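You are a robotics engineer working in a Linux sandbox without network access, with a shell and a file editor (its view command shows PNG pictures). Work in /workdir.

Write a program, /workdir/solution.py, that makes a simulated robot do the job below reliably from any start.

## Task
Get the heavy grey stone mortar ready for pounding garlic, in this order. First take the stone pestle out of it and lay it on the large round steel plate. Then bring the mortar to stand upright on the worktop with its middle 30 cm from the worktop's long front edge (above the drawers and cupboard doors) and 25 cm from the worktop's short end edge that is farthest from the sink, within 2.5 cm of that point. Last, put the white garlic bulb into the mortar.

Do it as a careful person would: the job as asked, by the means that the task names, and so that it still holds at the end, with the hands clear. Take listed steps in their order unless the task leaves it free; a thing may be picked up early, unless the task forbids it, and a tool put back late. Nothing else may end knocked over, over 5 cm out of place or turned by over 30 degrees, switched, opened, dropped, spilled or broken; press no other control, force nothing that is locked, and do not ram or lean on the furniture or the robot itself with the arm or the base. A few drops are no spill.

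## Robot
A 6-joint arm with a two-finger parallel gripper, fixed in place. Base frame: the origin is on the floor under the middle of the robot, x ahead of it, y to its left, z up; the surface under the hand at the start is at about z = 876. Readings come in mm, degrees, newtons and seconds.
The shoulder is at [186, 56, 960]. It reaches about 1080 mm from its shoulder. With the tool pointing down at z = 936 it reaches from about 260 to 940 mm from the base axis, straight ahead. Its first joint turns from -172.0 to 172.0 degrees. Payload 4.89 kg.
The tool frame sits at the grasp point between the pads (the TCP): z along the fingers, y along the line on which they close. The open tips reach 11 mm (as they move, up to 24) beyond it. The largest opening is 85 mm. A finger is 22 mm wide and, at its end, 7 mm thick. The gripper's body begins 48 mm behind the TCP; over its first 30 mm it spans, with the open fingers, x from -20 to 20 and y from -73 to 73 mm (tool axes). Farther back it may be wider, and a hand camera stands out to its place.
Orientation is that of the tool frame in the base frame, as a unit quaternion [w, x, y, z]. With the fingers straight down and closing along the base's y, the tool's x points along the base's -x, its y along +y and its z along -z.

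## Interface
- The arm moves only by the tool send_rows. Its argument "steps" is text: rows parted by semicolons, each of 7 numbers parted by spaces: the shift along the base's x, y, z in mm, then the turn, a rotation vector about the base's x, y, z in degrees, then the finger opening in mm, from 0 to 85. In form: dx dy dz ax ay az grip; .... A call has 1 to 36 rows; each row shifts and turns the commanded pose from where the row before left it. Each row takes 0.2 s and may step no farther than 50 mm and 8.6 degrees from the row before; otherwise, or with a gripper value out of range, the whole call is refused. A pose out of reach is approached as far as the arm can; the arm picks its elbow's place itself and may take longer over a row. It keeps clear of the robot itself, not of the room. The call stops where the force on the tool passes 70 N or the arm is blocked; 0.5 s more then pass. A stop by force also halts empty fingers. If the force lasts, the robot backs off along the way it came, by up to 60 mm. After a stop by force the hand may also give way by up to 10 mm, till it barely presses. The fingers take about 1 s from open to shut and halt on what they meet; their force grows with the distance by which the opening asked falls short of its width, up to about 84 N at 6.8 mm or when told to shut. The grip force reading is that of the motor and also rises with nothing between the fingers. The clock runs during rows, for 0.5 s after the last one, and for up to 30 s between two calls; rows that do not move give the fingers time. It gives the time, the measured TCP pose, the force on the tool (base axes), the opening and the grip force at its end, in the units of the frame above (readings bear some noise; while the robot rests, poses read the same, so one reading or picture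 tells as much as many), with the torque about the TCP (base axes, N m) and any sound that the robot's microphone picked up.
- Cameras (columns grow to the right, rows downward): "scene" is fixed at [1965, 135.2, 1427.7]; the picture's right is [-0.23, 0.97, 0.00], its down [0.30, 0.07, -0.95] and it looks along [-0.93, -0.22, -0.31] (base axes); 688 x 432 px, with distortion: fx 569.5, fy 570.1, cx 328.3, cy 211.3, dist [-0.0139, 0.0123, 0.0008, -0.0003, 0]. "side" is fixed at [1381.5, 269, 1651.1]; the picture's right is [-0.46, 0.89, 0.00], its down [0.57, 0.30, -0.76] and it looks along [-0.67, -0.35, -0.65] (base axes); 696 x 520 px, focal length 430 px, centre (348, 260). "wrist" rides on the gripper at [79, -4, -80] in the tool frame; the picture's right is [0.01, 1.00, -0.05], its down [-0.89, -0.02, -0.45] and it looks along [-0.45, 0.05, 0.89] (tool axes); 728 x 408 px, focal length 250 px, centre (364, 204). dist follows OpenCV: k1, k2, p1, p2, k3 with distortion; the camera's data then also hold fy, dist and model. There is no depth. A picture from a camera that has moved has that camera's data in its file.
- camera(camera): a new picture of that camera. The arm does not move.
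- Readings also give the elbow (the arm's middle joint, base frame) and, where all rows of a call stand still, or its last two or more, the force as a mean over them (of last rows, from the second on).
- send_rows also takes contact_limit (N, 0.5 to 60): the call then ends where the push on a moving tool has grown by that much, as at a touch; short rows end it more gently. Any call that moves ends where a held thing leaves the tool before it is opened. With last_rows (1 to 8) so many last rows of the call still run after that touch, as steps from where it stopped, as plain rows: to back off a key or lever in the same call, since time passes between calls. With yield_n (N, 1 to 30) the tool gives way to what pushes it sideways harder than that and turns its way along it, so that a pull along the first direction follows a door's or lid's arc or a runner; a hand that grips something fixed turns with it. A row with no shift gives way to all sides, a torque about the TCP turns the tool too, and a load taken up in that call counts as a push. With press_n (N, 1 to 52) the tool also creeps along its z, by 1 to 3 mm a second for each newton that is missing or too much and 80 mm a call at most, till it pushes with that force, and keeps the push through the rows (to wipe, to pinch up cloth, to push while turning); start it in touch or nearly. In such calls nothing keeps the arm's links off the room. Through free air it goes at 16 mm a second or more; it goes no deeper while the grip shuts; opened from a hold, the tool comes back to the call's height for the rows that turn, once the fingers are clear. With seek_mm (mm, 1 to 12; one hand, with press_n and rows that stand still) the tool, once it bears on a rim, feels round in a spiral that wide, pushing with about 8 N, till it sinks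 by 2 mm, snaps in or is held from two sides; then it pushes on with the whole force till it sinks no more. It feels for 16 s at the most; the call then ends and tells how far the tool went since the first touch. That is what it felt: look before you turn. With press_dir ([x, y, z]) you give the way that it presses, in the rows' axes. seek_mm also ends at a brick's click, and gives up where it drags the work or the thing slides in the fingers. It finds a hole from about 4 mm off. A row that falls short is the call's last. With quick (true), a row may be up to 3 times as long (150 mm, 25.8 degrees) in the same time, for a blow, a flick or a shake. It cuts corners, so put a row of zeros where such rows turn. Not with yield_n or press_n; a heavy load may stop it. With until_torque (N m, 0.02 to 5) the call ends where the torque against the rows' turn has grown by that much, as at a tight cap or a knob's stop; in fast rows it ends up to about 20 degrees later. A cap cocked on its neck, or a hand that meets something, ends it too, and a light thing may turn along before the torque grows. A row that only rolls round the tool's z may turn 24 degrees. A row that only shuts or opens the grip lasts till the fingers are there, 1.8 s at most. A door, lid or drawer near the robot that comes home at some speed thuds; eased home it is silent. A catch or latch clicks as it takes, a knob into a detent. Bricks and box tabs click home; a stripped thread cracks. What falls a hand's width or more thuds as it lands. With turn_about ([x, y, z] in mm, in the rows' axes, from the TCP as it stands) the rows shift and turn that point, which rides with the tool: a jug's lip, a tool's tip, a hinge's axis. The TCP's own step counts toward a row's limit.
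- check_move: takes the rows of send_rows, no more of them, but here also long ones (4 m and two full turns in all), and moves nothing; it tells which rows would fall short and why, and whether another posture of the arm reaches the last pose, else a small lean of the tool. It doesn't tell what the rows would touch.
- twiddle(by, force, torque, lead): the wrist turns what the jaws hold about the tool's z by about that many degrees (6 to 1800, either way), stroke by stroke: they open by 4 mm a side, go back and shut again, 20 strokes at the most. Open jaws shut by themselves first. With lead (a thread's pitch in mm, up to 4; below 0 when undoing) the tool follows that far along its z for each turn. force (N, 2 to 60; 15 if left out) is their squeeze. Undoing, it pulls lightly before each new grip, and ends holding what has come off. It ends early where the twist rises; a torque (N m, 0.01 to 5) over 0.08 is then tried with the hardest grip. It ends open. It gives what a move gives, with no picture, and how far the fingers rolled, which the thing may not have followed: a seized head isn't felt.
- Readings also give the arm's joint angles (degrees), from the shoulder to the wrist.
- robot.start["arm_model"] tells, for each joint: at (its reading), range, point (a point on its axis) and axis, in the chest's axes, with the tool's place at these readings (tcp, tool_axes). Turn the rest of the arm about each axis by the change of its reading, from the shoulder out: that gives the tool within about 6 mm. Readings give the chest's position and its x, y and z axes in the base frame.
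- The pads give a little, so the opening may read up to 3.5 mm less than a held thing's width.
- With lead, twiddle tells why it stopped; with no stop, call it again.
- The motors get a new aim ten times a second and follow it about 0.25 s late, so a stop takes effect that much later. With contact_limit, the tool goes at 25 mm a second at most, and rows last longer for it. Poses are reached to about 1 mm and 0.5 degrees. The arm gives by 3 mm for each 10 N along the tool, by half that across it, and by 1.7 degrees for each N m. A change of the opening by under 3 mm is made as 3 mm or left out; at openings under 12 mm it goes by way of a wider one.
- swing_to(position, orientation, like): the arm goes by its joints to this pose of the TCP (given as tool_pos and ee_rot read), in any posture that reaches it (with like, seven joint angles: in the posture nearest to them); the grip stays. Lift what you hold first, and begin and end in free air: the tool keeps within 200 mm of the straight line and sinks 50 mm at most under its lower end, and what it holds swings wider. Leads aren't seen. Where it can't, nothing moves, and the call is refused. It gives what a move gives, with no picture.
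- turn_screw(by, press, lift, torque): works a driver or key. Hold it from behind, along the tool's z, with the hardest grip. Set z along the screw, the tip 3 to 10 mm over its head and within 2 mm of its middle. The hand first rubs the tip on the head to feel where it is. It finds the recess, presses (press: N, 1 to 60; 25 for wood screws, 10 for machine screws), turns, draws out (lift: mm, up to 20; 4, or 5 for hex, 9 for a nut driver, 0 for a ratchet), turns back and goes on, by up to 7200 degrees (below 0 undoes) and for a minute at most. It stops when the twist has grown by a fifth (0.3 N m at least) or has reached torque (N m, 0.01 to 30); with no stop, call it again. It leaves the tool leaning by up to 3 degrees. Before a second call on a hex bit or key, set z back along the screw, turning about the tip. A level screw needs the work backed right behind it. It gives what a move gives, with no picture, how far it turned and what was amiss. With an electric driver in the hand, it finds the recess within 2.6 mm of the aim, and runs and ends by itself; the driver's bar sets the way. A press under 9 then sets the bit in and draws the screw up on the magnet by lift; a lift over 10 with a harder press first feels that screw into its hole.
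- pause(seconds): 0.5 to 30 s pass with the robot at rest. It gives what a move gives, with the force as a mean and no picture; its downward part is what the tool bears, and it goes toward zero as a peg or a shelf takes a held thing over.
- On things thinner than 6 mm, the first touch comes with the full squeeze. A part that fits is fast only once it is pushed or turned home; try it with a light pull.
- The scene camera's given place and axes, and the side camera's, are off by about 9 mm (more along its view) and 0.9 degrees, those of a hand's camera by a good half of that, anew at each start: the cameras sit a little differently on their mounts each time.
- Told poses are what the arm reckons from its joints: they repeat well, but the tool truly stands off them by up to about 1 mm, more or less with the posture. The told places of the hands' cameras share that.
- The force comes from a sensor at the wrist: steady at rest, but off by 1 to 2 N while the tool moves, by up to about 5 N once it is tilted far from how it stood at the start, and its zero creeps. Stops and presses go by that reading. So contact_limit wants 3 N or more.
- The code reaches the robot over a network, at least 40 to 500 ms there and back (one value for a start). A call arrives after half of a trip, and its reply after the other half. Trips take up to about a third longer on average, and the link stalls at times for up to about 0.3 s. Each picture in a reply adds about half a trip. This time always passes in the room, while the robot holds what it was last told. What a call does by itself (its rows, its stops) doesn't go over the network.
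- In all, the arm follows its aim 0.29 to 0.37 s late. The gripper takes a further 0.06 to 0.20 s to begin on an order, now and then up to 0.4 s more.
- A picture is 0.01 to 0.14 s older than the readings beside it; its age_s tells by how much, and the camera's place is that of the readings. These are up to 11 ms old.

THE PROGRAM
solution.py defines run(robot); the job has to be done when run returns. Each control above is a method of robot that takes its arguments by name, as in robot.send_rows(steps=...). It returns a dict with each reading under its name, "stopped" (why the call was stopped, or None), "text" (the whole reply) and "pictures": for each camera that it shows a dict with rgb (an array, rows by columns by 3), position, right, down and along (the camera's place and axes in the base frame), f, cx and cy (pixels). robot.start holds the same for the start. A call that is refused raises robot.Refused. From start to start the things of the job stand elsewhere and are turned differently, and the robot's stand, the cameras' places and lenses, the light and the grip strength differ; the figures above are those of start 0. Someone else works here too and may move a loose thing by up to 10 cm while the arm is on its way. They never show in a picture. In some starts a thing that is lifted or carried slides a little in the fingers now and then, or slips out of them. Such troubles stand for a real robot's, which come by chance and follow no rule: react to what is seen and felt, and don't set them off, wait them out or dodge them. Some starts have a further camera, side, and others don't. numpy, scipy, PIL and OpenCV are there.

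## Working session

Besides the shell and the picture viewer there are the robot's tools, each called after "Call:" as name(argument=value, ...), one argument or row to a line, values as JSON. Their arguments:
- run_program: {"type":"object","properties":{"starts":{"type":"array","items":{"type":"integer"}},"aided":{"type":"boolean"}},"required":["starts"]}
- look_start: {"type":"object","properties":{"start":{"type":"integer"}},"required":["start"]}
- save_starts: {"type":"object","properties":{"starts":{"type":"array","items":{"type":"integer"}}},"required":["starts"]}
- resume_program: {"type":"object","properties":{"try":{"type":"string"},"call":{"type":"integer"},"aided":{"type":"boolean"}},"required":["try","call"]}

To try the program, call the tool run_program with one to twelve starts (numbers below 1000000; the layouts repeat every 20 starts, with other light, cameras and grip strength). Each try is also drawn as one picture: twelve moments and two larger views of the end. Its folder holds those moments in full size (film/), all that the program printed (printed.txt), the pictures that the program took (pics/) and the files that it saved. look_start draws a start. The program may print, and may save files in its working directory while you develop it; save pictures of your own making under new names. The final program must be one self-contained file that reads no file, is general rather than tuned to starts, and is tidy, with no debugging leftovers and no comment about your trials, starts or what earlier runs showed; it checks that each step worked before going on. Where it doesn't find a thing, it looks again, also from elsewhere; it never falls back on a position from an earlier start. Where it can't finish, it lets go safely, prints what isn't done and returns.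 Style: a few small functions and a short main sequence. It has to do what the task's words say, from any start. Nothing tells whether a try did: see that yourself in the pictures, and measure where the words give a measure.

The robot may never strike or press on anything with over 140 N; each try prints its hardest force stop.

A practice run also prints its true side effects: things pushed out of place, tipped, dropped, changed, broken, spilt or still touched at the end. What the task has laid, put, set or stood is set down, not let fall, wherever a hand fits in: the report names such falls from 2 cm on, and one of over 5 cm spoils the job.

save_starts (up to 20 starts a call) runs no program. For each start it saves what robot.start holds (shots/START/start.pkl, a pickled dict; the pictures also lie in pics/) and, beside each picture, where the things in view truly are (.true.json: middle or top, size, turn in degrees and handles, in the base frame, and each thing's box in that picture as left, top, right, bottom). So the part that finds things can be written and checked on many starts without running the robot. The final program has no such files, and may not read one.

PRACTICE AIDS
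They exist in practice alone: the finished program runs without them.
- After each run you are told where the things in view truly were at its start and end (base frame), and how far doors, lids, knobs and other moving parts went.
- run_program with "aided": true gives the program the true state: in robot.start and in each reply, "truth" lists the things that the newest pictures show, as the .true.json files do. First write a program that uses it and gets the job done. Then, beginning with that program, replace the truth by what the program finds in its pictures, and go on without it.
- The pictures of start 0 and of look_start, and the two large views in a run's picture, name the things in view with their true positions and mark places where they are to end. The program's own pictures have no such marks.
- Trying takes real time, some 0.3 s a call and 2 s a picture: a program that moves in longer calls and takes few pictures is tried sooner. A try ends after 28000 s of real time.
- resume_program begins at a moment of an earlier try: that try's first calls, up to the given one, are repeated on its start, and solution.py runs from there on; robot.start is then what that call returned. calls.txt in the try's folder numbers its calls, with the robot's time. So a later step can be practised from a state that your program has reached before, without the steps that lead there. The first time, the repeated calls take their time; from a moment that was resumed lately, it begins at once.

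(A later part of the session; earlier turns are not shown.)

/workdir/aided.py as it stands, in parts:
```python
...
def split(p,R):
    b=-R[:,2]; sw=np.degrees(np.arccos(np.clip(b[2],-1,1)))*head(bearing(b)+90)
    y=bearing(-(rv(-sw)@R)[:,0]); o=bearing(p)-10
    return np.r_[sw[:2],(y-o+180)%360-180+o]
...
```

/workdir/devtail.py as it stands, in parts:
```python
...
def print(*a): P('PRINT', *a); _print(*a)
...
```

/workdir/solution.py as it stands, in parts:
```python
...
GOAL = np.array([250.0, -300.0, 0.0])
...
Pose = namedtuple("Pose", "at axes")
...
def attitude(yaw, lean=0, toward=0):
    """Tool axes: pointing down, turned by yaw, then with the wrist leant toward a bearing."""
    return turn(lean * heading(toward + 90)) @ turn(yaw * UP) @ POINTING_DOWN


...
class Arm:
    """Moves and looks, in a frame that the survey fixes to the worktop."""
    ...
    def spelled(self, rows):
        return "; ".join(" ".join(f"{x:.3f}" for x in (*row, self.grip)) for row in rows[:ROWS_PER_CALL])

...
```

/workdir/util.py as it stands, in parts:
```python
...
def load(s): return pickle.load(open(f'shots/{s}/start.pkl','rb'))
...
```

```bash
cd /workdir; ls; ls runs | tail -20; cat runs/029_start2100/out.txt | head -50; cat runs/029_start2100/printed.txt | head -30; cat runs/029_start2100/calls.txt | head -40
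```

```text
agg.py
aided.py
build.sh
cal.pkl
dev.py
devtail.py
dtail.py
ed.py
ev.py
ev2.py
gtail.py
head.txt
itail.py
keep
knocks.py
pics
rtail.py
runs
shots
show.sh
solution.py
src
st.py
start0
sv.py
t_cal.py
t_find.py
t_in.py
t_route.py
tail.txt
util.py
v
v1_dev.py
v2_dev.py
v3_dev.py
025_start3
025_start7
026_start17
026_start19
026_start8
026_start9
027_start17
028_start17
029_start2100
029_start2101
029_start2102
029_start2103
029_start2104
029_start2105
029_start2106
029_start2108
029_start2111
029_start2113
029_start2118
029_start2119
STEP find_corner
   view_from t 1.1 n 13 [-212.7 -638.9  345. ] lean 2 J6 -102.8 str 594 F [-0.5, -0.2, 0.0] gap 85.1 0.1  
PRINT Setback: a pose was out of reach
SURVEY None goal [ 530. -100.  876.] yaw 0.0 wall None [0. 0. 0. 0. 0. 0.]
STEP find_corner
   view_from t 2.1 n 12 [-213.  -639.   344.9] lean 2 J6 -102.8 str 595 F [-0.4, -0.3, -0.1] gap 85.1 0.1  
PRINT Setback: a pose was out of reach
SURVEY None goal [ 530. -100.  876.] yaw 0.0 wall None [0. 0. 0. 0. 0. 0.]
STEP find_corner
   view_from t 3.0 n 13 [-213.  -639.   344.9] lean 2 J6 -102.8 str 595 F [-0.4, -0.4, -0.1] gap 85.1 0.0  
PRINT Setback: a pose was out of reach
SURVEY None goal [ 530. -100.  876.] yaw 0.0 wall None [0. 0. 0. 0. 0. 0.]
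STEP find_corner
   view_from t 4.0 n 13 [-213.  -639.   344.9] lean 2 J6 -102.8 str 595 F [-0.7, -0.3, -0.1] gap 85.1 0.0  
PRINT Setback: a pose was out of reach
SURVEY None goal [ 530. -100.  876.] yaw 0.0 wall None [0. 0. 0. 0. 0. 0.]
STEP find_corner
   view_from t 4.9 n 12 [-213.  -639.   344.9] lean 2 J6 -102.8 str 595 F [-0.4, -0.2, 0.1] gap 85.1 0.1  
PRINT Setback: a pose was out of reach
SURVEY None goal [ 530. -100.  876.] yaw 0.0 wall None [0. 0. 0. 0. 0. 0.]
STEP find_corner
   view_from t 5.9 n 13 [-213.  -639.   344.9] lean 2 J6 -102.8 str 595 F [-0.7, -0.2, 0.0] gap 85.1 0.1  
PRINT Setback: a pose was out of reach
SURVEY None goal [ 530. -100.  876.] yaw 0.0 wall None [0. 0. 0. 0. 0. 0.]
STEP find_corner
   view_from t 6.8 n 12 [-213.  -639.   344.9] lean 2 J6 -102.8 str 595 F [-0.7, -0.4, 0.0] gap 85.1 0.1  
PRINT Setback: a pose was out of reach
SURVEY None goal [ 530. -100.  876.] yaw 0.0 wall None [0. 0. 0. 0. 0. 0.]
STEP find_corner
   view_from t 7.8 n 12 [-213.  -639.   344.9] lean 2 J6 -102.8 str 595 F [-0.4, -0.3, 0.0] gap 85.1 0.1  
PRINT Setback: a pose was out of reach
SURVEY None goal [ 530. -100.  876.] yaw 0.0 wall None [0. 0. 0. 0. 0. 0.]
STEP find_corner
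   view_from t 8.8 n 12 [-213.  -639.   344.9] lean 2 J6 -102.8 str 595 F [-0.4, -0.4, -0.1] gap 85.1 0.2  
PRINT Setback: a pose was out of reach
SURVEY None goal [ 530. -100.  876.] yaw 0.0 wall None [0. 0. 0. 0. 0. 0.]
STEP find_corner
   view_from t 9.7 n 13 [-213.  -639.   344.9] lean 2 J6 -102.8 str 595 F [-0.4, -0.2, -0.1] gap 85.1 0.1  
PRINT Setback: a pose was out of reach
SURVEY None goal [ 530. -100.  876.] yaw 0.0 wall None [0. 0. 0. 0. 0. 0.]
PRINT Not done: finding the worktop's edges; finding the wall; pestle onto the plate; mortar onto its spot; garlic into the mortar; last look at the pestle
Setback: a pose was out of reach
Setback: a pose was out of reach
Setback: a pose was out of reach
Setback: a pose was out of reach
Setback: a pose was out of reach
Setback: a pose was out of reach
Setback: a pose was out of reach
Setback: a pose was out of reach
Setback: a pose was out of reach
Setback: a pose was out of reach
Not done: finding the worktop's edges; finding the wall; pestle onto the plate; mortar onto its spot; garlic into the mortar; last look at the pestle
goal [ 530. -100.  876.] t 9.7
1 1.1 s send_rows
2 2.1 s send_rows
3 3.0 s send_rows
4 4.0 s send_rows
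5 4.9 s send_rows
6 5.9 s send_rows
7 6.8 s send_rows
8 7.8 s send_rows
9 8.8 s send_rows
10 9.7 s send_rows
```

```bash
cd /workdir; cat src/a_geom.py src/e_arm.py src/h_main.py
```

```text
"""Lay the pestle on the plate, stand the mortar on its spot, and put the garlic into it.

All things are found with the hand camera, by stereo from small moves of the arm.
Lengths are in mm, angles in degrees, forces in N. A pose is (TCP position, tool axes as columns).
"""
import contextlib
import itertools
from collections import namedtuple
from typing import Callable, NamedTuple

import cv2
import numpy as np
from scipy import ndimage
from scipy.optimize import least_squares
from scipy.spatial import cKDTree
from scipy.spatial.transform import Rotation

# The worktop's frame: x is the distance from its end edge, -y that from its front edge, z the height above it.
GOAL = np.array([250.0, -300.0, 0.0])
FIRST_LOOK = np.array([530.0, -100.0, 876.0])  # in the base frame: ahead of the robot, about worktop high
EDGE_ROUNDING = 6
CELL, MAP_CELLS, MAP_CORNER = 5, 260, np.array([-150, -1100])

# Outlines as (radius, height) about each thing's own axis.
MORTAR_OUTLINE = ((0, 23), (31, 23), (46, 43), (49, 60), (50, 88), (56, 92), (64, 89), (65, 60), (58, 30), (45, 0))
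PESTLE_OUTLINE = ((0, -75), (13, -72), (19, -62), (20, -50), (14, 0), (13, 35), (13, 69), (9, 75), (0, 76))
GARLIC_OUTLINE = ((15, 0), (28, 12), (27, 20), (20, 29), (10, 38), (4, 44), (2, 50))
MORTAR_HEIGHT, MORTAR_FLOOR, MORTAR_WALL = 90, 23, 56
PLATE_HEIGHT, PLATE_RADIUS = 20, 110
LOAD_OUTLINE = ((52, 0), (58, 15), (63, 30), (69, 50), (120, 80))  # holds a carried thing and the hand

# The robot: where its first two axes cross, its wrist, and balls (x, y, z, radius) that hold the hand.
ARM_ROOT = np.array([60.0, 0.0, 960.0])
WRIST_TO_TCP, WRIST_LINK, WRIST_OFFSET, WRIST_RADIUS = 242, 100, 134, 58
HAND_BALLS = ((0, 50, -63, 23), (0, -50, -63, 23), (79, 20, -92, 28), (79, -20, -92, 28),
              (0, 0, -110, 42), (0, 0, -180, 45))
OPEN, ROWS_PER_CALL = 85, 36

LOOK_HEIGHT = 340
TRIES = 10

UP = np.array([0.0, 0.0, 1.0])
FLAT = np.array([1.0, 1.0, 0.0])
POINTING_DOWN = np.diag([-1.0, 1.0, -1.0])
INVERSE_WARP = cv2.INTER_LINEAR | cv2.WARP_INVERSE_MAP
RANDOM = np.random.default_rng(0)

Pose = namedtuple("Pose", "at axes")
Thing = namedtuple("Thing", "at axis")
Grasp = namedtuple("Grasp", "pose rest cost")  # rest: the tool's pose relative to the thing once it is set down


class Kind(NamedTuple):
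    """How a kind of thing is found and handled."""
    name: str
    find: Callable
    outline: tuple = ()
    grasps: Callable = None
    opening: float = OPEN  # of the fingers on their way to it
    widths: tuple = ()  # between which the fingers stand while they hold it
    hover: float = 90  # how far from the grasp the last look is taken
    touch: float = 4  # the force that tells that it is set down
    gentle: bool = False  # it takes no hard squeeze
    dangle: float = 0  # how far it may swing down below the TCP


class Setback(Exception):
    """A step did not work out and may be tried again."""


# ---------------------------------------------------------------- geometry

def unit(vector):
    return vector / np.linalg.norm(vector)


def heading(angle):
    return np.array([np.cos(np.radians(angle)), np.sin(np.radians(angle)), 0.0])


def bearing(vector):
    return np.degrees(np.arctan2(vector[1], vector[0]))


def apart(points, point):
    """Horizontal distance."""
    return np.linalg.norm((points - point)[..., :2], axis=-1)


def turn(rotation_vector):
    return Rotation.from_rotvec(rotation_vector, degrees=True).as_matrix()


def swing(start, end):
    """The rotation vector that turns one pose into another."""
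    return Rotation.from_matrix(end.axes @ start.axes.T).as_rotvec(degrees=True)


def shifted(pose, by):
    return Pose(pose.at + by, pose.axes)


def attitude(yaw, lean=0, toward=0):
    """Tool axes: pointing down, turned by yaw, then with the wrist leant toward a bearing."""
    return turn(lean * heading(toward + 90)) @ turn(yaw * UP) @ POINTING_DOWN


def lean_of(axes):
    return np.degrees(np.arccos(min(1, -axes[2, 2])))


def tip_reach(gap):
    """How far the fingertips reach beyond the TCP at this opening."""
    return 24 - 13 * (abs(gap) / OPEN) ** 2.5




# ---------------------------------------------------------------- the arm

class Arm:
    """Moves and looks, in a frame that the survey fixes to the worktop."""

    def __init__(self, robot):
        self.robot, self.reply, self.grip = robot, robot.start, OPEN
        self.frame, self.mount = Pose(FIRST_LOOK - GOAL, np.eye(3)), np.zeros(6)

    def local(self, point):
        return (point - self.frame.at) @ self.frame.axes

    @property
    def root(self):
        return self.local(ARM_ROOT)

    @property
    def pose(self):
        axes = Rotation.from_quat(np.roll(self.reply["ee_rot"], -1)).as_matrix()
        return Pose(self.local(self.reply["tool_pos"]), self.frame.axes.T @ axes)

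    @property
    def gap(self):
        return self.reply["finger_gap"]

    def wrist(self, at, along):
        """The wrist's three joints, from the hand to the forearm."""
        last = at - WRIST_TO_TCP * along
        side = heading(bearing(last - self.root) + np.degrees(np.arccos(min(1, WRIST_OFFSET / apart(last, self.root)))))
        middle = last + WRIST_LINK * unit(np.cross(side, along))
        return last, middle, middle - WRIST_OFFSET * side

    def unrolled(self, at, along):
        """The tool's x when the last joint is at zero."""
        last, middle, _ = self.wrist(at, along)
        return unit(middle - last)

    def roll(self, pose):
        return -bearing(self.unrolled(pose.at, pose.axes[:, 2]) @ pose.axes)

    def strain(self, pose):
        """How far a pose lies beyond what the arm reaches with ease."""
        stretch = np.linalg.norm(self.wrist(pose.at, pose.axes[:, 2])[2] - self.root)
        return max(0, stretch - 785, 240 - stretch) + max(0, abs(self.roll(pose)) - 150)

    def way(self, start, end, steps):
        """Poses from start to end, over which the last joint turns evenly and so stays in its range."""
        poses = []
        for at, along, roll in zip(np.linspace(start.at, end.at, steps + 1),
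                                   map(unit, np.linspace(start.axes[:, 2], end.axes[:, 2], steps + 1)),
                                   np.linspace(self.roll(start), self.roll(end), steps + 1)):
            x = turn(roll * along) @ self.unrolled(at, along)
            poses.append(Pose(at, np.column_stack([x, np.cross(along, x), along])))
        return poses

    def rows(self, poses, pace, turn_pace):
        """The rows that lead through the poses, none longer than the paces."""
        rows = []
        for start, end in zip((self.pose, *poses), poses):
            for steps in range(int(np.linalg.norm(end.at - start.at) / pace) + 1, 200):
                way = self.way(start, end, steps)
                leg = np.array([(b.at - a.at, swing(a, b)) for a, b in zip(way, way[1:])])
                if np.linalg.norm(leg[:, 1], axis=1).max() < turn_pace:
                    break
            rows += list((leg @ self.frame.axes.T).reshape(-1, 6))
        return rows

    def spelled(self, rows):
        return "; ".join(" ".join(f"{x:.3f}" for x in (*row, self.grip)) for row in rows[:ROWS_PER_CALL])

    def reaches(self, *poses):
        return "fall short" not in self.robot.check_move(steps=self.spelled(self.rows(poses, 300, 45)))["text"]

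    def send(self, rows, **options):
        """Returns whether the rows ended at a touch that was asked for."""
        for first in range(0, len(rows), ROWS_PER_CALL):
            self.reply = self.robot.send_rows(steps=self.spelled(rows[first:]), **options)
            stopped = self.reply["stopped"]
            if stopped and "as much as was asked" in stopped:
                return True
            if stopped or "out of reach" in self.reply["text"]:
                raise Setback(stopped or "a pose was out of reach")
        return False

    def move(self, *poses, pace=45, **options):
        return self.send(self.rows(poses, pace, 7.5), **options)

    def shift(self, by, **options):
        return self.move(shifted(self.pose, by), **options)

    def set_grip(self, opening, wait=2):
        self.grip = min(opening, OPEN)
        self.send([np.zeros(6)] * (1 + wait))

    def view_from(self, pose):
        self.move(pose)
        return View(self.robot.camera(camera="wrist")["pictures"]["wrist"], self)

    def scan_from(self, pose, baseline):
        roomy = unit((self.root - pose.at) * FLAT) + 2 * UP
        steps = [np.copysign(baseline, axis @ roomy) * axis for axis in pose.axes.T[:2]]
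        others = [self.view_from(shifted(pose, step)) for step in steps]
        view = self.view_from(pose)
        return Scan(view, stereo(view, others))


# ---------------------------------------------------------------- the job
# Each step looks first and returns True if its result holds; otherwise it works toward it and is called again.

def find_corner(hand, worktop):
    """Calibrate the camera and fix the frame to the worktop's corner, until two rounds agree."""
    arm, middle = hand.arm, GOAL + RANDOM.uniform(-30, 30, 3) * FLAT
    views = [arm.view_from(Pose(middle + offset, attitude(*angles))) for offset, angles in (
        ((-90, 50, 360), (0, 20, 0)), ((-70, 80, 300), (70, 20, 90)), ((-60, 80, 300), (10, 12, 0)),
        ((-90, 170, 300), (-70, 15, -60)), ((-80, -100, 320), (-70, 0, 0)))]
    arm.mount, middle[2] = calibrate(views, middle)
    front, outward = find_edge(views, middle + (-280, 250, 0), np.arange(36, 146, 2), 700, 400, 4)
    front, outward = find_edge(views, front, outward + np.arange(-2, 2.1, 0.2), 700, 30, 1.5)
    end, _ = find_edge(views, front - 900 * heading(outward), [outward + 90], 900, 300, 1.5, brighter=False)
    corner, axes = end + (900 + EDGE_ROUNDING) * heading(outward), turn((outward - 90) * UP)
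    arm.frame = Pose(arm.frame.at + arm.frame.axes @ corner, arm.frame.axes @ axes)
    return np.linalg.norm(corner + axes @ GOAL - GOAL) < 8


def find_wall(hand, worktop):
    middle = np.array([200, -500, LOOK_HEIGHT]) + RANDOM.uniform(-30, 30, 3) * FLAT
    views = [hand.arm.view_from(Pose(middle, attitude(yaw, 15, 70))) for yaw in (-20, 5)]
    worktop.wall = find_edge(views, np.array([600, -850, 0]), [-90], 600, 250, 3)[0][1]
    return True


def lay_pestle(hand, worktop):
    plate = worktop.locate(PLATE)
    if PESTLE not in worktop.last_place:
        worktop.last_place[PESTLE] = worktop.locate(MORTAR).at
    pestle = worktop.locate(PESTLE)
    if lies_on(pestle, plate) and hand.lifted is not PESTLE:
        return True
    worktop.forget(plate, ((PLATE_RADIUS - 30, 0),))
    hand.bring(PESTLE, pestle, plate.at + 25 * UP)
    hand.aim_at(PLATE)
    hand.set_down(25)


def stand_mortar(hand, worktop, tolerance=10):
    garlic = find_garlic(worktop.overlook(GOAL))
    if garlic and apart(garlic.at, GOAL) < 100:
        hand.bring(GARLIC, garlic, worktop.free_spot(garlic.at))
        return hand.set_down(0)
    mortar = worktop.locate(MORTAR)
    if apart(mortar.at, GOAL) < tolerance and hand.lifted is not MORTAR:
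        return True
    hand.bring(MORTAR, mortar, GOAL)
    hand.set_down(0)


def put_garlic(hand, worktop):
    if not stand_mortar(hand, worktop, tolerance=17):
        return False
    mortar = worktop.locate(MORTAR)
    if is_filled(mortar, worktop.overlook(mortar.at)):
        if hand.lifted is GARLIC:
            print("The garlic slipped into the mortar instead of being set down.")
        return True
    hand.bring(GARLIC, worktop.locate(GARLIC), mortar.at + MORTAR_HEIGHT * UP)
    if apart(hand.aim_at(MORTAR).at, GOAL) > 25:
        raise Setback("the mortar has left its spot")
    hand.set_down(MORTAR_FLOOR)


def attempt(step, hand, worktop):
    try:
        return step(hand, worktop)
    except (Setback, ValueError, hand.arm.robot.Refused) as setback:
        print(f"Setback: {setback}")
        hand.get_clear()


def run(robot):
    arm = Arm(robot)
    worktop = Worktop(arm)
    hand = Hand(arm, worktop)
    to_do = [(find_corner, "finding the worktop's edges"), (find_wall, "finding the wall"),
             (lay_pestle, "pestle onto the plate"), (stand_mortar, "mortar onto its spot"),
             (put_garlic, "garlic into the mortar"), (lay_pestle, "last look at the pestle")]
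    while to_do and any(attempt(to_do[0][0], hand, worktop) for _ in range(TRIES)):
        to_do.pop(0)
    hand.get_clear()
    print("Not done: " + "; ".join(name for _, name in to_do) if to_do else "Done.")
```

Call:
save_starts(
  starts=[2100],
)

```text
shots/2100: start.pkl, pics/000_scene.true.json, pics/000_wrist.true.json, pics/000_side.true.json
```

```bash
cd /workdir; ls runs/029_start2100 runs/029_start2100/film shots; cat devtail.py
```

```text
runs/029_start2100:
calls.txt
film
film.png
out.txt
pics
printed.txt
scans.pkl
solution.py

runs/029_start2100/film:
00_0s.png
01_0s.png
02_0s.png
03_6s.png
04_6s.png
05_6s.png
06_6s.png
07_6s.png
08_6s.png
09_10s.png
10_10s.png
11_10s.png

shots:
0
1
10
1000
11
12
13
14
15
16
17
18
19
2
20
2100
23
3
4
43
5
500001
6
7
77703
8
9


# ---- development wrapper
import pickle, traceback, time as _time
np.set_printoptions(precision=1, suppress=True, linewidth=200)
DBG = {}; OUT = []; SC = []; CUR = {}
def P(*a): OUT.append(' '.join(map(str, a)))
_send = Arm.send
def send(self, rows, **o):
    CUR['arm'] = self
    try: return _send(self, rows, **o)
    finally:
        r = self.reply; who = [f.name for f in traceback.extract_stack()[:-1] if f.name not in ('move', 'shift', '<listcomp>', 'wrapped')][-1]
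        P('  ', who, 't', r['time'], 'n', len(rows), self.pose.at, 'lean %.0f' % np.degrees(np.arccos(min(1, -self.pose.axes[2, 2]))), 'J6', r['joint angles'][-1], 'str %.0f' % np.linalg.norm(self.wrist(self.pose.at, self.pose.axes[:, 2])[2] - self.root), 'F', r['ft_force'], 'gap', r['finger_gap'], r['finger_force'], (r['stopped'] or '')[:60], r.get('heard', ''))
Arm.send = send
_scan = Arm.scan_from
def scan_from(self, pose, b):
    s = _scan(self, pose, b); s.n = len(SC) - 1; SC[-1].update(t=self.reply['time'], frame=tuple(self.frame))
    return s
_stereo = stereo
def stereo(v, o):
    p = _stereo(v, o); SC.append(dict(rgb=v.rgb.astype(np.uint8), P=p.astype(np.float16), centre=v.centre, matrix=v.matrix)); return p
Arm.scan_from = scan_from
def logged(k):
    def wrapped(s):
        r = k.find(s); P('FIND', k.name, 'scan', s.n, None if r is None else (r.at, r.axis * 100), 'score', np.round(DBG.get('s') or 0)); return r
    return k._replace(find=wrapped)
PLATE, PESTLE, MORTAR, GARLIC = map(logged, (PLATE, PESTLE, MORTAR, GARLIC))
_route = Worktop.route
def route(self, a, b, margin):
    p = _route(self, a, b, margin)
    pickle.dump((self.heights.astype(np.float16), a, b, self.wall, self.arm.root), open('map%03d.pkl' % self.arm.reply['time'], 'wb'))
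    im = cv2.applyColorMap(np.clip((self.obstacles() + 20) * 1.6, 0, 255).astype(np.uint8), cv2.COLORMAP_TURBO); im[np.isnan(self.heights)] //= 2
    im[cells(p)] = 255; cv2.imwrite('route%03d.png' % self.arm.reply['time'], im); P('ROUTE', p[::4, 2].round()); return p
Worktop.route = route
_reaches = Arm.reaches
def reaches(self, *p):
    r = _reaches(self, *p)
    if not r: P('NOREACH', p[0].at, 'lean %.0f' % lean_of(p[0].axes))
    return r
Arm.reaches = reaches
_attempt = attempt
def attempt(step, hand, worktop):
    P('STEP', step.__name__); r = _attempt(step, hand, worktop); a = hand.arm
    if step in (find_corner, find_wall): P('SURVEY', r, 'goal', a.frame.at + a.frame.axes @ GOAL, 'yaw %.1f' % bearing(a.frame.axes[:, 0]), 'wall', worktop.wall, a.mount)
    return r
_run = run; _print = print
def print(*a): P('PRINT', *a); _print(*a)
def run(robot):
    try:
        t0 = robot.camera(camera='scene').get('truth') if 'truth' in robot.start else None
        _run(robot)
        if t0: pickle.dump((t0, robot.camera(camera='scene')['truth']), open('truth.pkl', 'wb'))
    finally:
        a = CUR['arm']; _print('goal', a.frame.at + a.frame.axes @ GOAL, 't', a.reply['time'])
        open('out.txt', 'w').write('\n'.join(OUT) + '\n'); pickle.dump(SC, open('scans.pkl', 'wb')); OUT.clear(); SC.clear()
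```

View /workdir/runs/029_start2100/film.png

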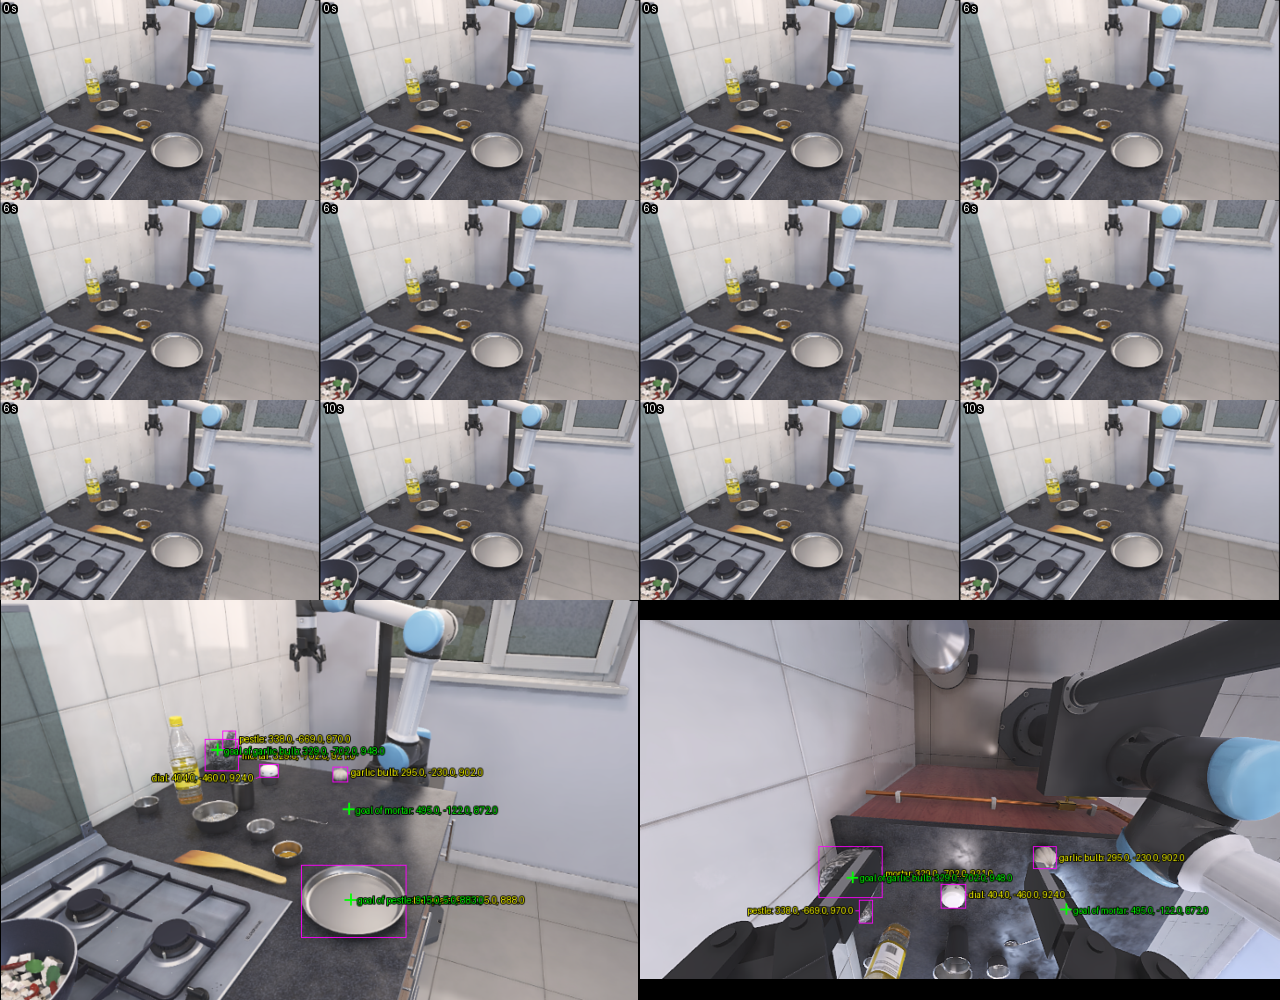

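```bash
cd /workdir; python -c "
import pickle,glob
for s in sorted(glob.glob('shots/*'), key=lambda p:int(p.split('/')[1])):
    d=pickle.load(open(s+'/start.pkl','rb'))
    print(s, d['tool_pos'], d['ee_rot'], d['joint angles'], d['chest position'])
d=pickle.load(open('shots/2100/start.pkl','rb')); print(d['text']); print(d['arm_model'])
d=pickle.load(open('shots/0/start.pkl','rb')); print(d['text']); print(d['arm_model'])
"
```

```text
shots/0 [349.5, -319.6, 1212.1] [-0.002, -0.001, 1.0, 0.001] [-65.9, -10.0, 0.0, 88.9, 78.7, 90.1, -66.0] [0.2, -0.2, 960.0]
shots/1 [470.4, 57.7, 1271.5] [0.0, -0.001, 1.0, 0.0] [-10.9, -10.2, 0.0, 80.0, 69.8, 90.0, -10.9] [0.1, -0.1, 960.0]
shots/2 [471.1, -53.6, 1256.8] [0.0, 0.0, 1.0, 0.0] [-26.3, -10.9, 0.0, 82.8, 71.9, 90.0, -26.3] [-0.1, 0.1, 960.0]
shots/3 [458.3, -257.6, 1252.5] [0.0, 0.001, 1.0, 0.001] [-49.3, -2.8, 0.0, 76.5, 73.6, 90.0, -49.2] [-0.0, 0.1, 960.0]
shots/4 [187.9, -408.7, 1249.8] [0.0, 0.0, 1.0, 0.001] [-90.8, -9.3, 0.0, 82.6, 73.2, 90.0, -90.9] [-0.0, 0.2, 960.2]
shots/5 [556.0, -70.4, 1211.0] [0.0, 0.0, 1.0, 0.0] [-23.6, -0.5, 0.0, 80.5, 80.1, 90.0, -23.6] [0.1, 0.0, 960.1]
shots/6 [466.3, 86.2, 1280.6] [0.0, 0.0, 1.0, 0.0] [-6.8, -9.6, 0.0, 78.1, 68.5, 90.0, -6.8] [-0.2, 0.0, 959.9]
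shots/7 [473.7, -26.4, 1256.6] [0.0, 0.0, 1.0, 0.0] [-22.5, -10.9, 0.0, 82.9, 72.0, 90.0, -22.5] [-0.2, 0.0, 960.0]
shots/8 [413.8, -227.2, 1245.8] [0.002, 0.0, 1.0, 0.001] [-51.4, -10.6, 0.0, 84.3, 73.8, 89.7, -51.4] [-0.1, 0.1, 960.1]
shots/9 [130.0, -459.2, 1207.1] [0.0, 0.0, 1.0, 0.0] [-98.1, -5.6, 0.0, 85.9, 80.3, 90.0, -98.1] [0.1, 0.2, 959.8]
shots/10 [324.0, -348.0, 1270.7] [0.0, 0.0, 1.0, 0.0] [-70.7, -7.3, 0.0, 77.7, 70.5, 90.0, -70.7] [-0.0, -0.1, 960.1]
shots/11 [460.5, 106.9, 1283.5] [0.0, 0.0, 1.0, 0.0] [-3.9, -9.7, 0.0, 77.7, 68.1, 90.0, -3.9] [0.1, 0.2, 959.9]
shots/12 [477.8, -263.6, 1197.2] [0.0, 0.0, 1.0, 0.0] [-48.0, -1.7, 0.0, 83.8, 82.0, 90.0, -48.0] [0.2, 0.0, 959.9]
shots/13 [473.1, 33.0, 1258.1] [0.0, -0.001, 1.0, 0.0] [-14.3, -10.9, 0.0, 82.6, 71.7, 90.0, -14.3] [-0.0, -0.1, 960.1]
shots/14 [68.8, -469.4, 1201.9] [0.0, 0.0, 1.0, 0.0] [-105.5, -5.0, 0.0, 86.1, 81.2, 90.0, -105.5] [0.0, -0.1, 960.1]
shots/15 [436.2, -186.3, 1254.0] [-0.001, -0.001, 1.0, -0.001] [-44.8, -10.2, 0.0, 82.7, 72.5, 90.2, -44.9] [-0.1, -0.2, 960.1]
shots/16 [293.5, -364.1, 1179.5] [0.0, 0.0, 1.0, 0.0] [-75.4, -10.6, 0.0, 94.2, 83.6, 90.0, -75.4] [0.2, -0.0, 960.0]
shots/17 [366.4, -301.6, 1210.1] [-0.001, -0.001, 1.0, 0.001] [-62.7, -10.3, 0.0, 89.4, 79.0, 90.0, -62.8] [-0.1, -0.0, 959.9]
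shots/18 [181.2, -445.0, 1210.2] [0.0, -0.001, 1.0, -0.001] [-91.6, -6.1, 0.0, 85.9, 79.9, 90.0, -91.7] [-0.1, -0.0, 959.9]
shots/19 [142.8, -506.4, 1197.9] [0.0, 0.0, 1.0, 0.0] [-95.9, 1.0, 0.0, 81.0, 81.9, 90.0, -95.9] [0.1, -0.0, 959.9]
shots/20 [517.4, -215.3, 1208.8] [0.0, -0.001, 1.0, 0.0] [-40.6, 0.2, 0.0, 80.1, 80.3, 90.0, -40.6] [0.0, -0.0, 960.1]
shots/23 [519.7, 210.0, 1204.7] [0.001, 0.0, 1.0, 0.0] [9.2, 0.0, 0.0, 81.0, 81.1, 90.0, 9.1] [-0.1, -0.1, 959.9]
shots/43 [470.6, 56.8, 1245.7] [0.001, -0.001, 1.0, -0.001] [-10.9, -11.4, 0.0, 84.9, 73.6, 90.1, -11.0] [-0.1, -0.1, 959.9]
shots/1000 [154.9, -474.5, 1202.7] [0.0, 0.0, 1.0, 0.0] [-94.8, -3.0, 0.0, 84.1, 81.1, 90.0, -94.8] [-0.1, -0.0, 960.0]
shots/2100 [32.3, -473.4, 1219.0] [0.0, 0.0, 1.0, 0.0] [-109.8, -3.9, 0.0, 82.6, 78.6, 90.0, -109.8] [-0.0, 0.0, 959.9]
shots/77703 [367.3, -324.7, 1171.1] [0.0, 0.0, 1.0, 0.0] [-64.0, -8.7, 0.0, 93.9, 85.2, 90.0, -64.0] [-0.1, 0.2, 959.9]
shots/500001 [489.1, -145.9, 1183.7] [0.0, 0.0, 1.0, 0.0] [-36.0, -7.6, 0.0, 91.1, 83.5, 90.0, -36.0] [0.1, -0.1, 960.1]
time: 0.0
tool_pos: [32.3, -473.4, 1219.0]
ee_rot: [0.0, 0.0, 1.0, 0.0]
ft_force: [0.0, 0.0, 0.0]
torque: [0.0, 0.0, 0.0]
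finger_gap: 85.1
finger_force: 0.2
joint angles: [-109.8, -3.9, 0.0, 82.6, 78.6, 90.0, -109.8]
elbow: [75.9, 25.0, 1384.0]
chest position: [-0.0, 0.0, 959.9]
chest axes: [[1.0, 0.0004, 0.0], [-0.0004, 1.0, 0.0], [0.0, 0.0, 1.0]]
{'at': [-109.78, -3.94, 0.0, 82.6, 78.63, 90.02, -109.78], 'range': [[-170.0, 170.0], [-95.0, 112.0], [0.0, 0.0], [2.0, 164.0], [-66.0, 273.0], [-170.0, 170.0], [-175.0, 175.0]], 'point': [[60.0, 0.0, 0.0], [189.9, -46.7, 0.0], [189.9, -46.7, 0.0], [76.5, 25.1, 424.0], [-53.6, -336.6, 501.1], [65.9, -379.6, 501.1], [32.1, -473.6, 401.0]], 'axis': [[0.0, 0.0, 1.0], [0.941, -0.3384, 0.0], [0.0, 0.0, 0.0], [0.941, -0.3384, 0.0], [-0.941, 0.3384, 0.0], [0.3384, 0.941, 0.0006], [-0.0001, 0.0007, -1.0]], 'slides': [False, False, False, False, False, False, False], 'tcp': [32.0, -473.5, 259.0], 'tool_axes': [[-1.0, -0.0001, 0.0001], [-0.0001, 1.0, 0.0007], [-0.0001, 0.0007, -1.0]]}
time: 0.0
tool_pos: [349.5, -319.6, 1212.1]
ee_rot: [-0.002, -0.001, 1.0, 0.001]
ft_force: [0.0, 0.0, 0.0]
torque: [0.0, 0.0, 0.0]
finger_gap: 85.3
finger_force: 0.0
joint angles: [-65.9, -10.0, 0.0, 88.9, 78.7, 90.1, -66.0]
elbow: [35.9, 70.2, 1378.9]
chest position: [0.2, -0.2, 960.0]
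chest axes: [[1.0, 0.0, 0.0], [0.0, 1.0, 0.0], [0.0, 0.0, 1.0]]
{'at': [-65.87, -10.02, 0.0, 88.87, 78.69, 90.1, -65.97], 'range': [[-170.0, 170.0], [-95.0, 112.0], [0.0, 0.0], [2.0, 164.0], [-66.0, 273.0], [-170.0, 170.0], [-175.0, 175.0]], 'point': [[60.0, 0.0, 0.0], [185.9, 56.4, 0.0], [185.9, 56.4, 0.0], [36.2, 70.4, 418.5], [193.4, -280.6, 494.3], [309.3, -228.7, 494.3], [349.9, -319.8, 394.1]], 'axis': [[0.0, 0.0, 1.0], [0.9126, 0.4088, 0.0], [0.0, 0.0, 0.0], [0.9126, 0.4088, 0.0], [-0.9126, -0.4088, 0.0], [-0.4088, 0.9126, 0.0028], [-0.0028, 0.0018, -1.0]], 'slides': [False, False, False, False, False, False, False], 'tcp': [349.5, -319.6, 252.0], 'tool_axes': [[-1.0, -0.0017, 0.0027], [-0.0017, 1.0, 0.0018], [-0.0028, 0.0018, -1.0]]}
```

```bash
cd /workdir; cat build.sh; cat src/[a-h]_*.py > solution.py; cat >> solution.py <<'E'

DBG = {}
def run(robot):
    arm = Arm(robot)
    target = Pose(GOAL + (-90, 50, 360), attitude(0, 20, 0))
    rows = arm.rows([target], 45, 7.5)
    print(robot.check_move(steps=arm.spelled(rows))["text"])
    r = robot.send_rows(steps=arm.spelled(rows))
    print(r["text"]); print(r["stopped"])
E
```

```text
#!/bin/bash
cd /workdir
if [ "$1" = final ]; then cat src/[a-h]_*.py | grep -v 'DBG\[' > solution.py; else cat src/[a-h]_*.py devtail.py > solution.py; fi
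python -c "import solution" && wc -l solution.py
```

Call:
run_program(
  starts=[2100],
  aided=true,
)

```text
start 2100: the program ran to its end; ended at 1 s after 2 calls; force stops 0; side effects: none; picture: runs/031_start2100/film.png
truly, at the start (base frame, mm): pestle middle [338.0, -669.0, 970.0], turned -108.0 degrees; steel plate middle [915.0, 5.0, 888.0], turned 56.0 degrees; mortar middle [329.0, -702.0, 921.0], turned -142.0 degrees; worktop right of the hob top [558.0, -435.0, 876.0], turned 177.0 degrees; garlic bulb middle [295.0, -230.0, 902.0], turned -130.0 degrees
truly, at the end (base frame, mm): pestle middle [338.0, -669.0, 970.0], turned -108.0 degrees; steel plate middle [915.0, 5.0, 888.0], turned 56.0 degrees; mortar middle [329.0, -702.0, 921.0], turned -142.0 degrees; worktop right of the hob top [558.0, -435.0, 876.0], turned 177.0 degrees; garlic bulb middle [295.0, -230.0, 902.0], turned -130.0 degrees
would fall short: row 1, 2, 3, 4, 5, 6, 7, 8, 9, 10, 11, 12, 13, 14 (row 1: the arm would meet the robot's body; short by 11.0 mm and 1.0 degrees; another posture of the arm reaches the last pose)
time: 1.2
tool_pos: [53.9, -451.0, 1219.4]
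ee_rot: [-0.01, 0.02, 1.0, -0.002]
ft_force: [-0.4, -0.1, -0.2]
torque: [0.0, -0.04, -0.01]
finger_gap: 85.1
finger_force: 0.1
joint angles: [-107.5, -7.4, 0.0, 85.7, 78.9, 91.0, -105.2]
elbow: [82.9, 50.0, 1381.0]
out of reach, approached as far as the arm can: row 1 (row 1: the arm would meet the robot's body; short by 11.0 mm and 1.0 degrees)
joints allow a turn about the tool's z of: [0.0, -70.0]
chest position: [-0.0, -0.1, 959.9]
chest axes: [[1.0, 0.0, 0.0], [0.0, 1.0, 0.0001], [0.0, -0.0001, 1.0]]
None
```

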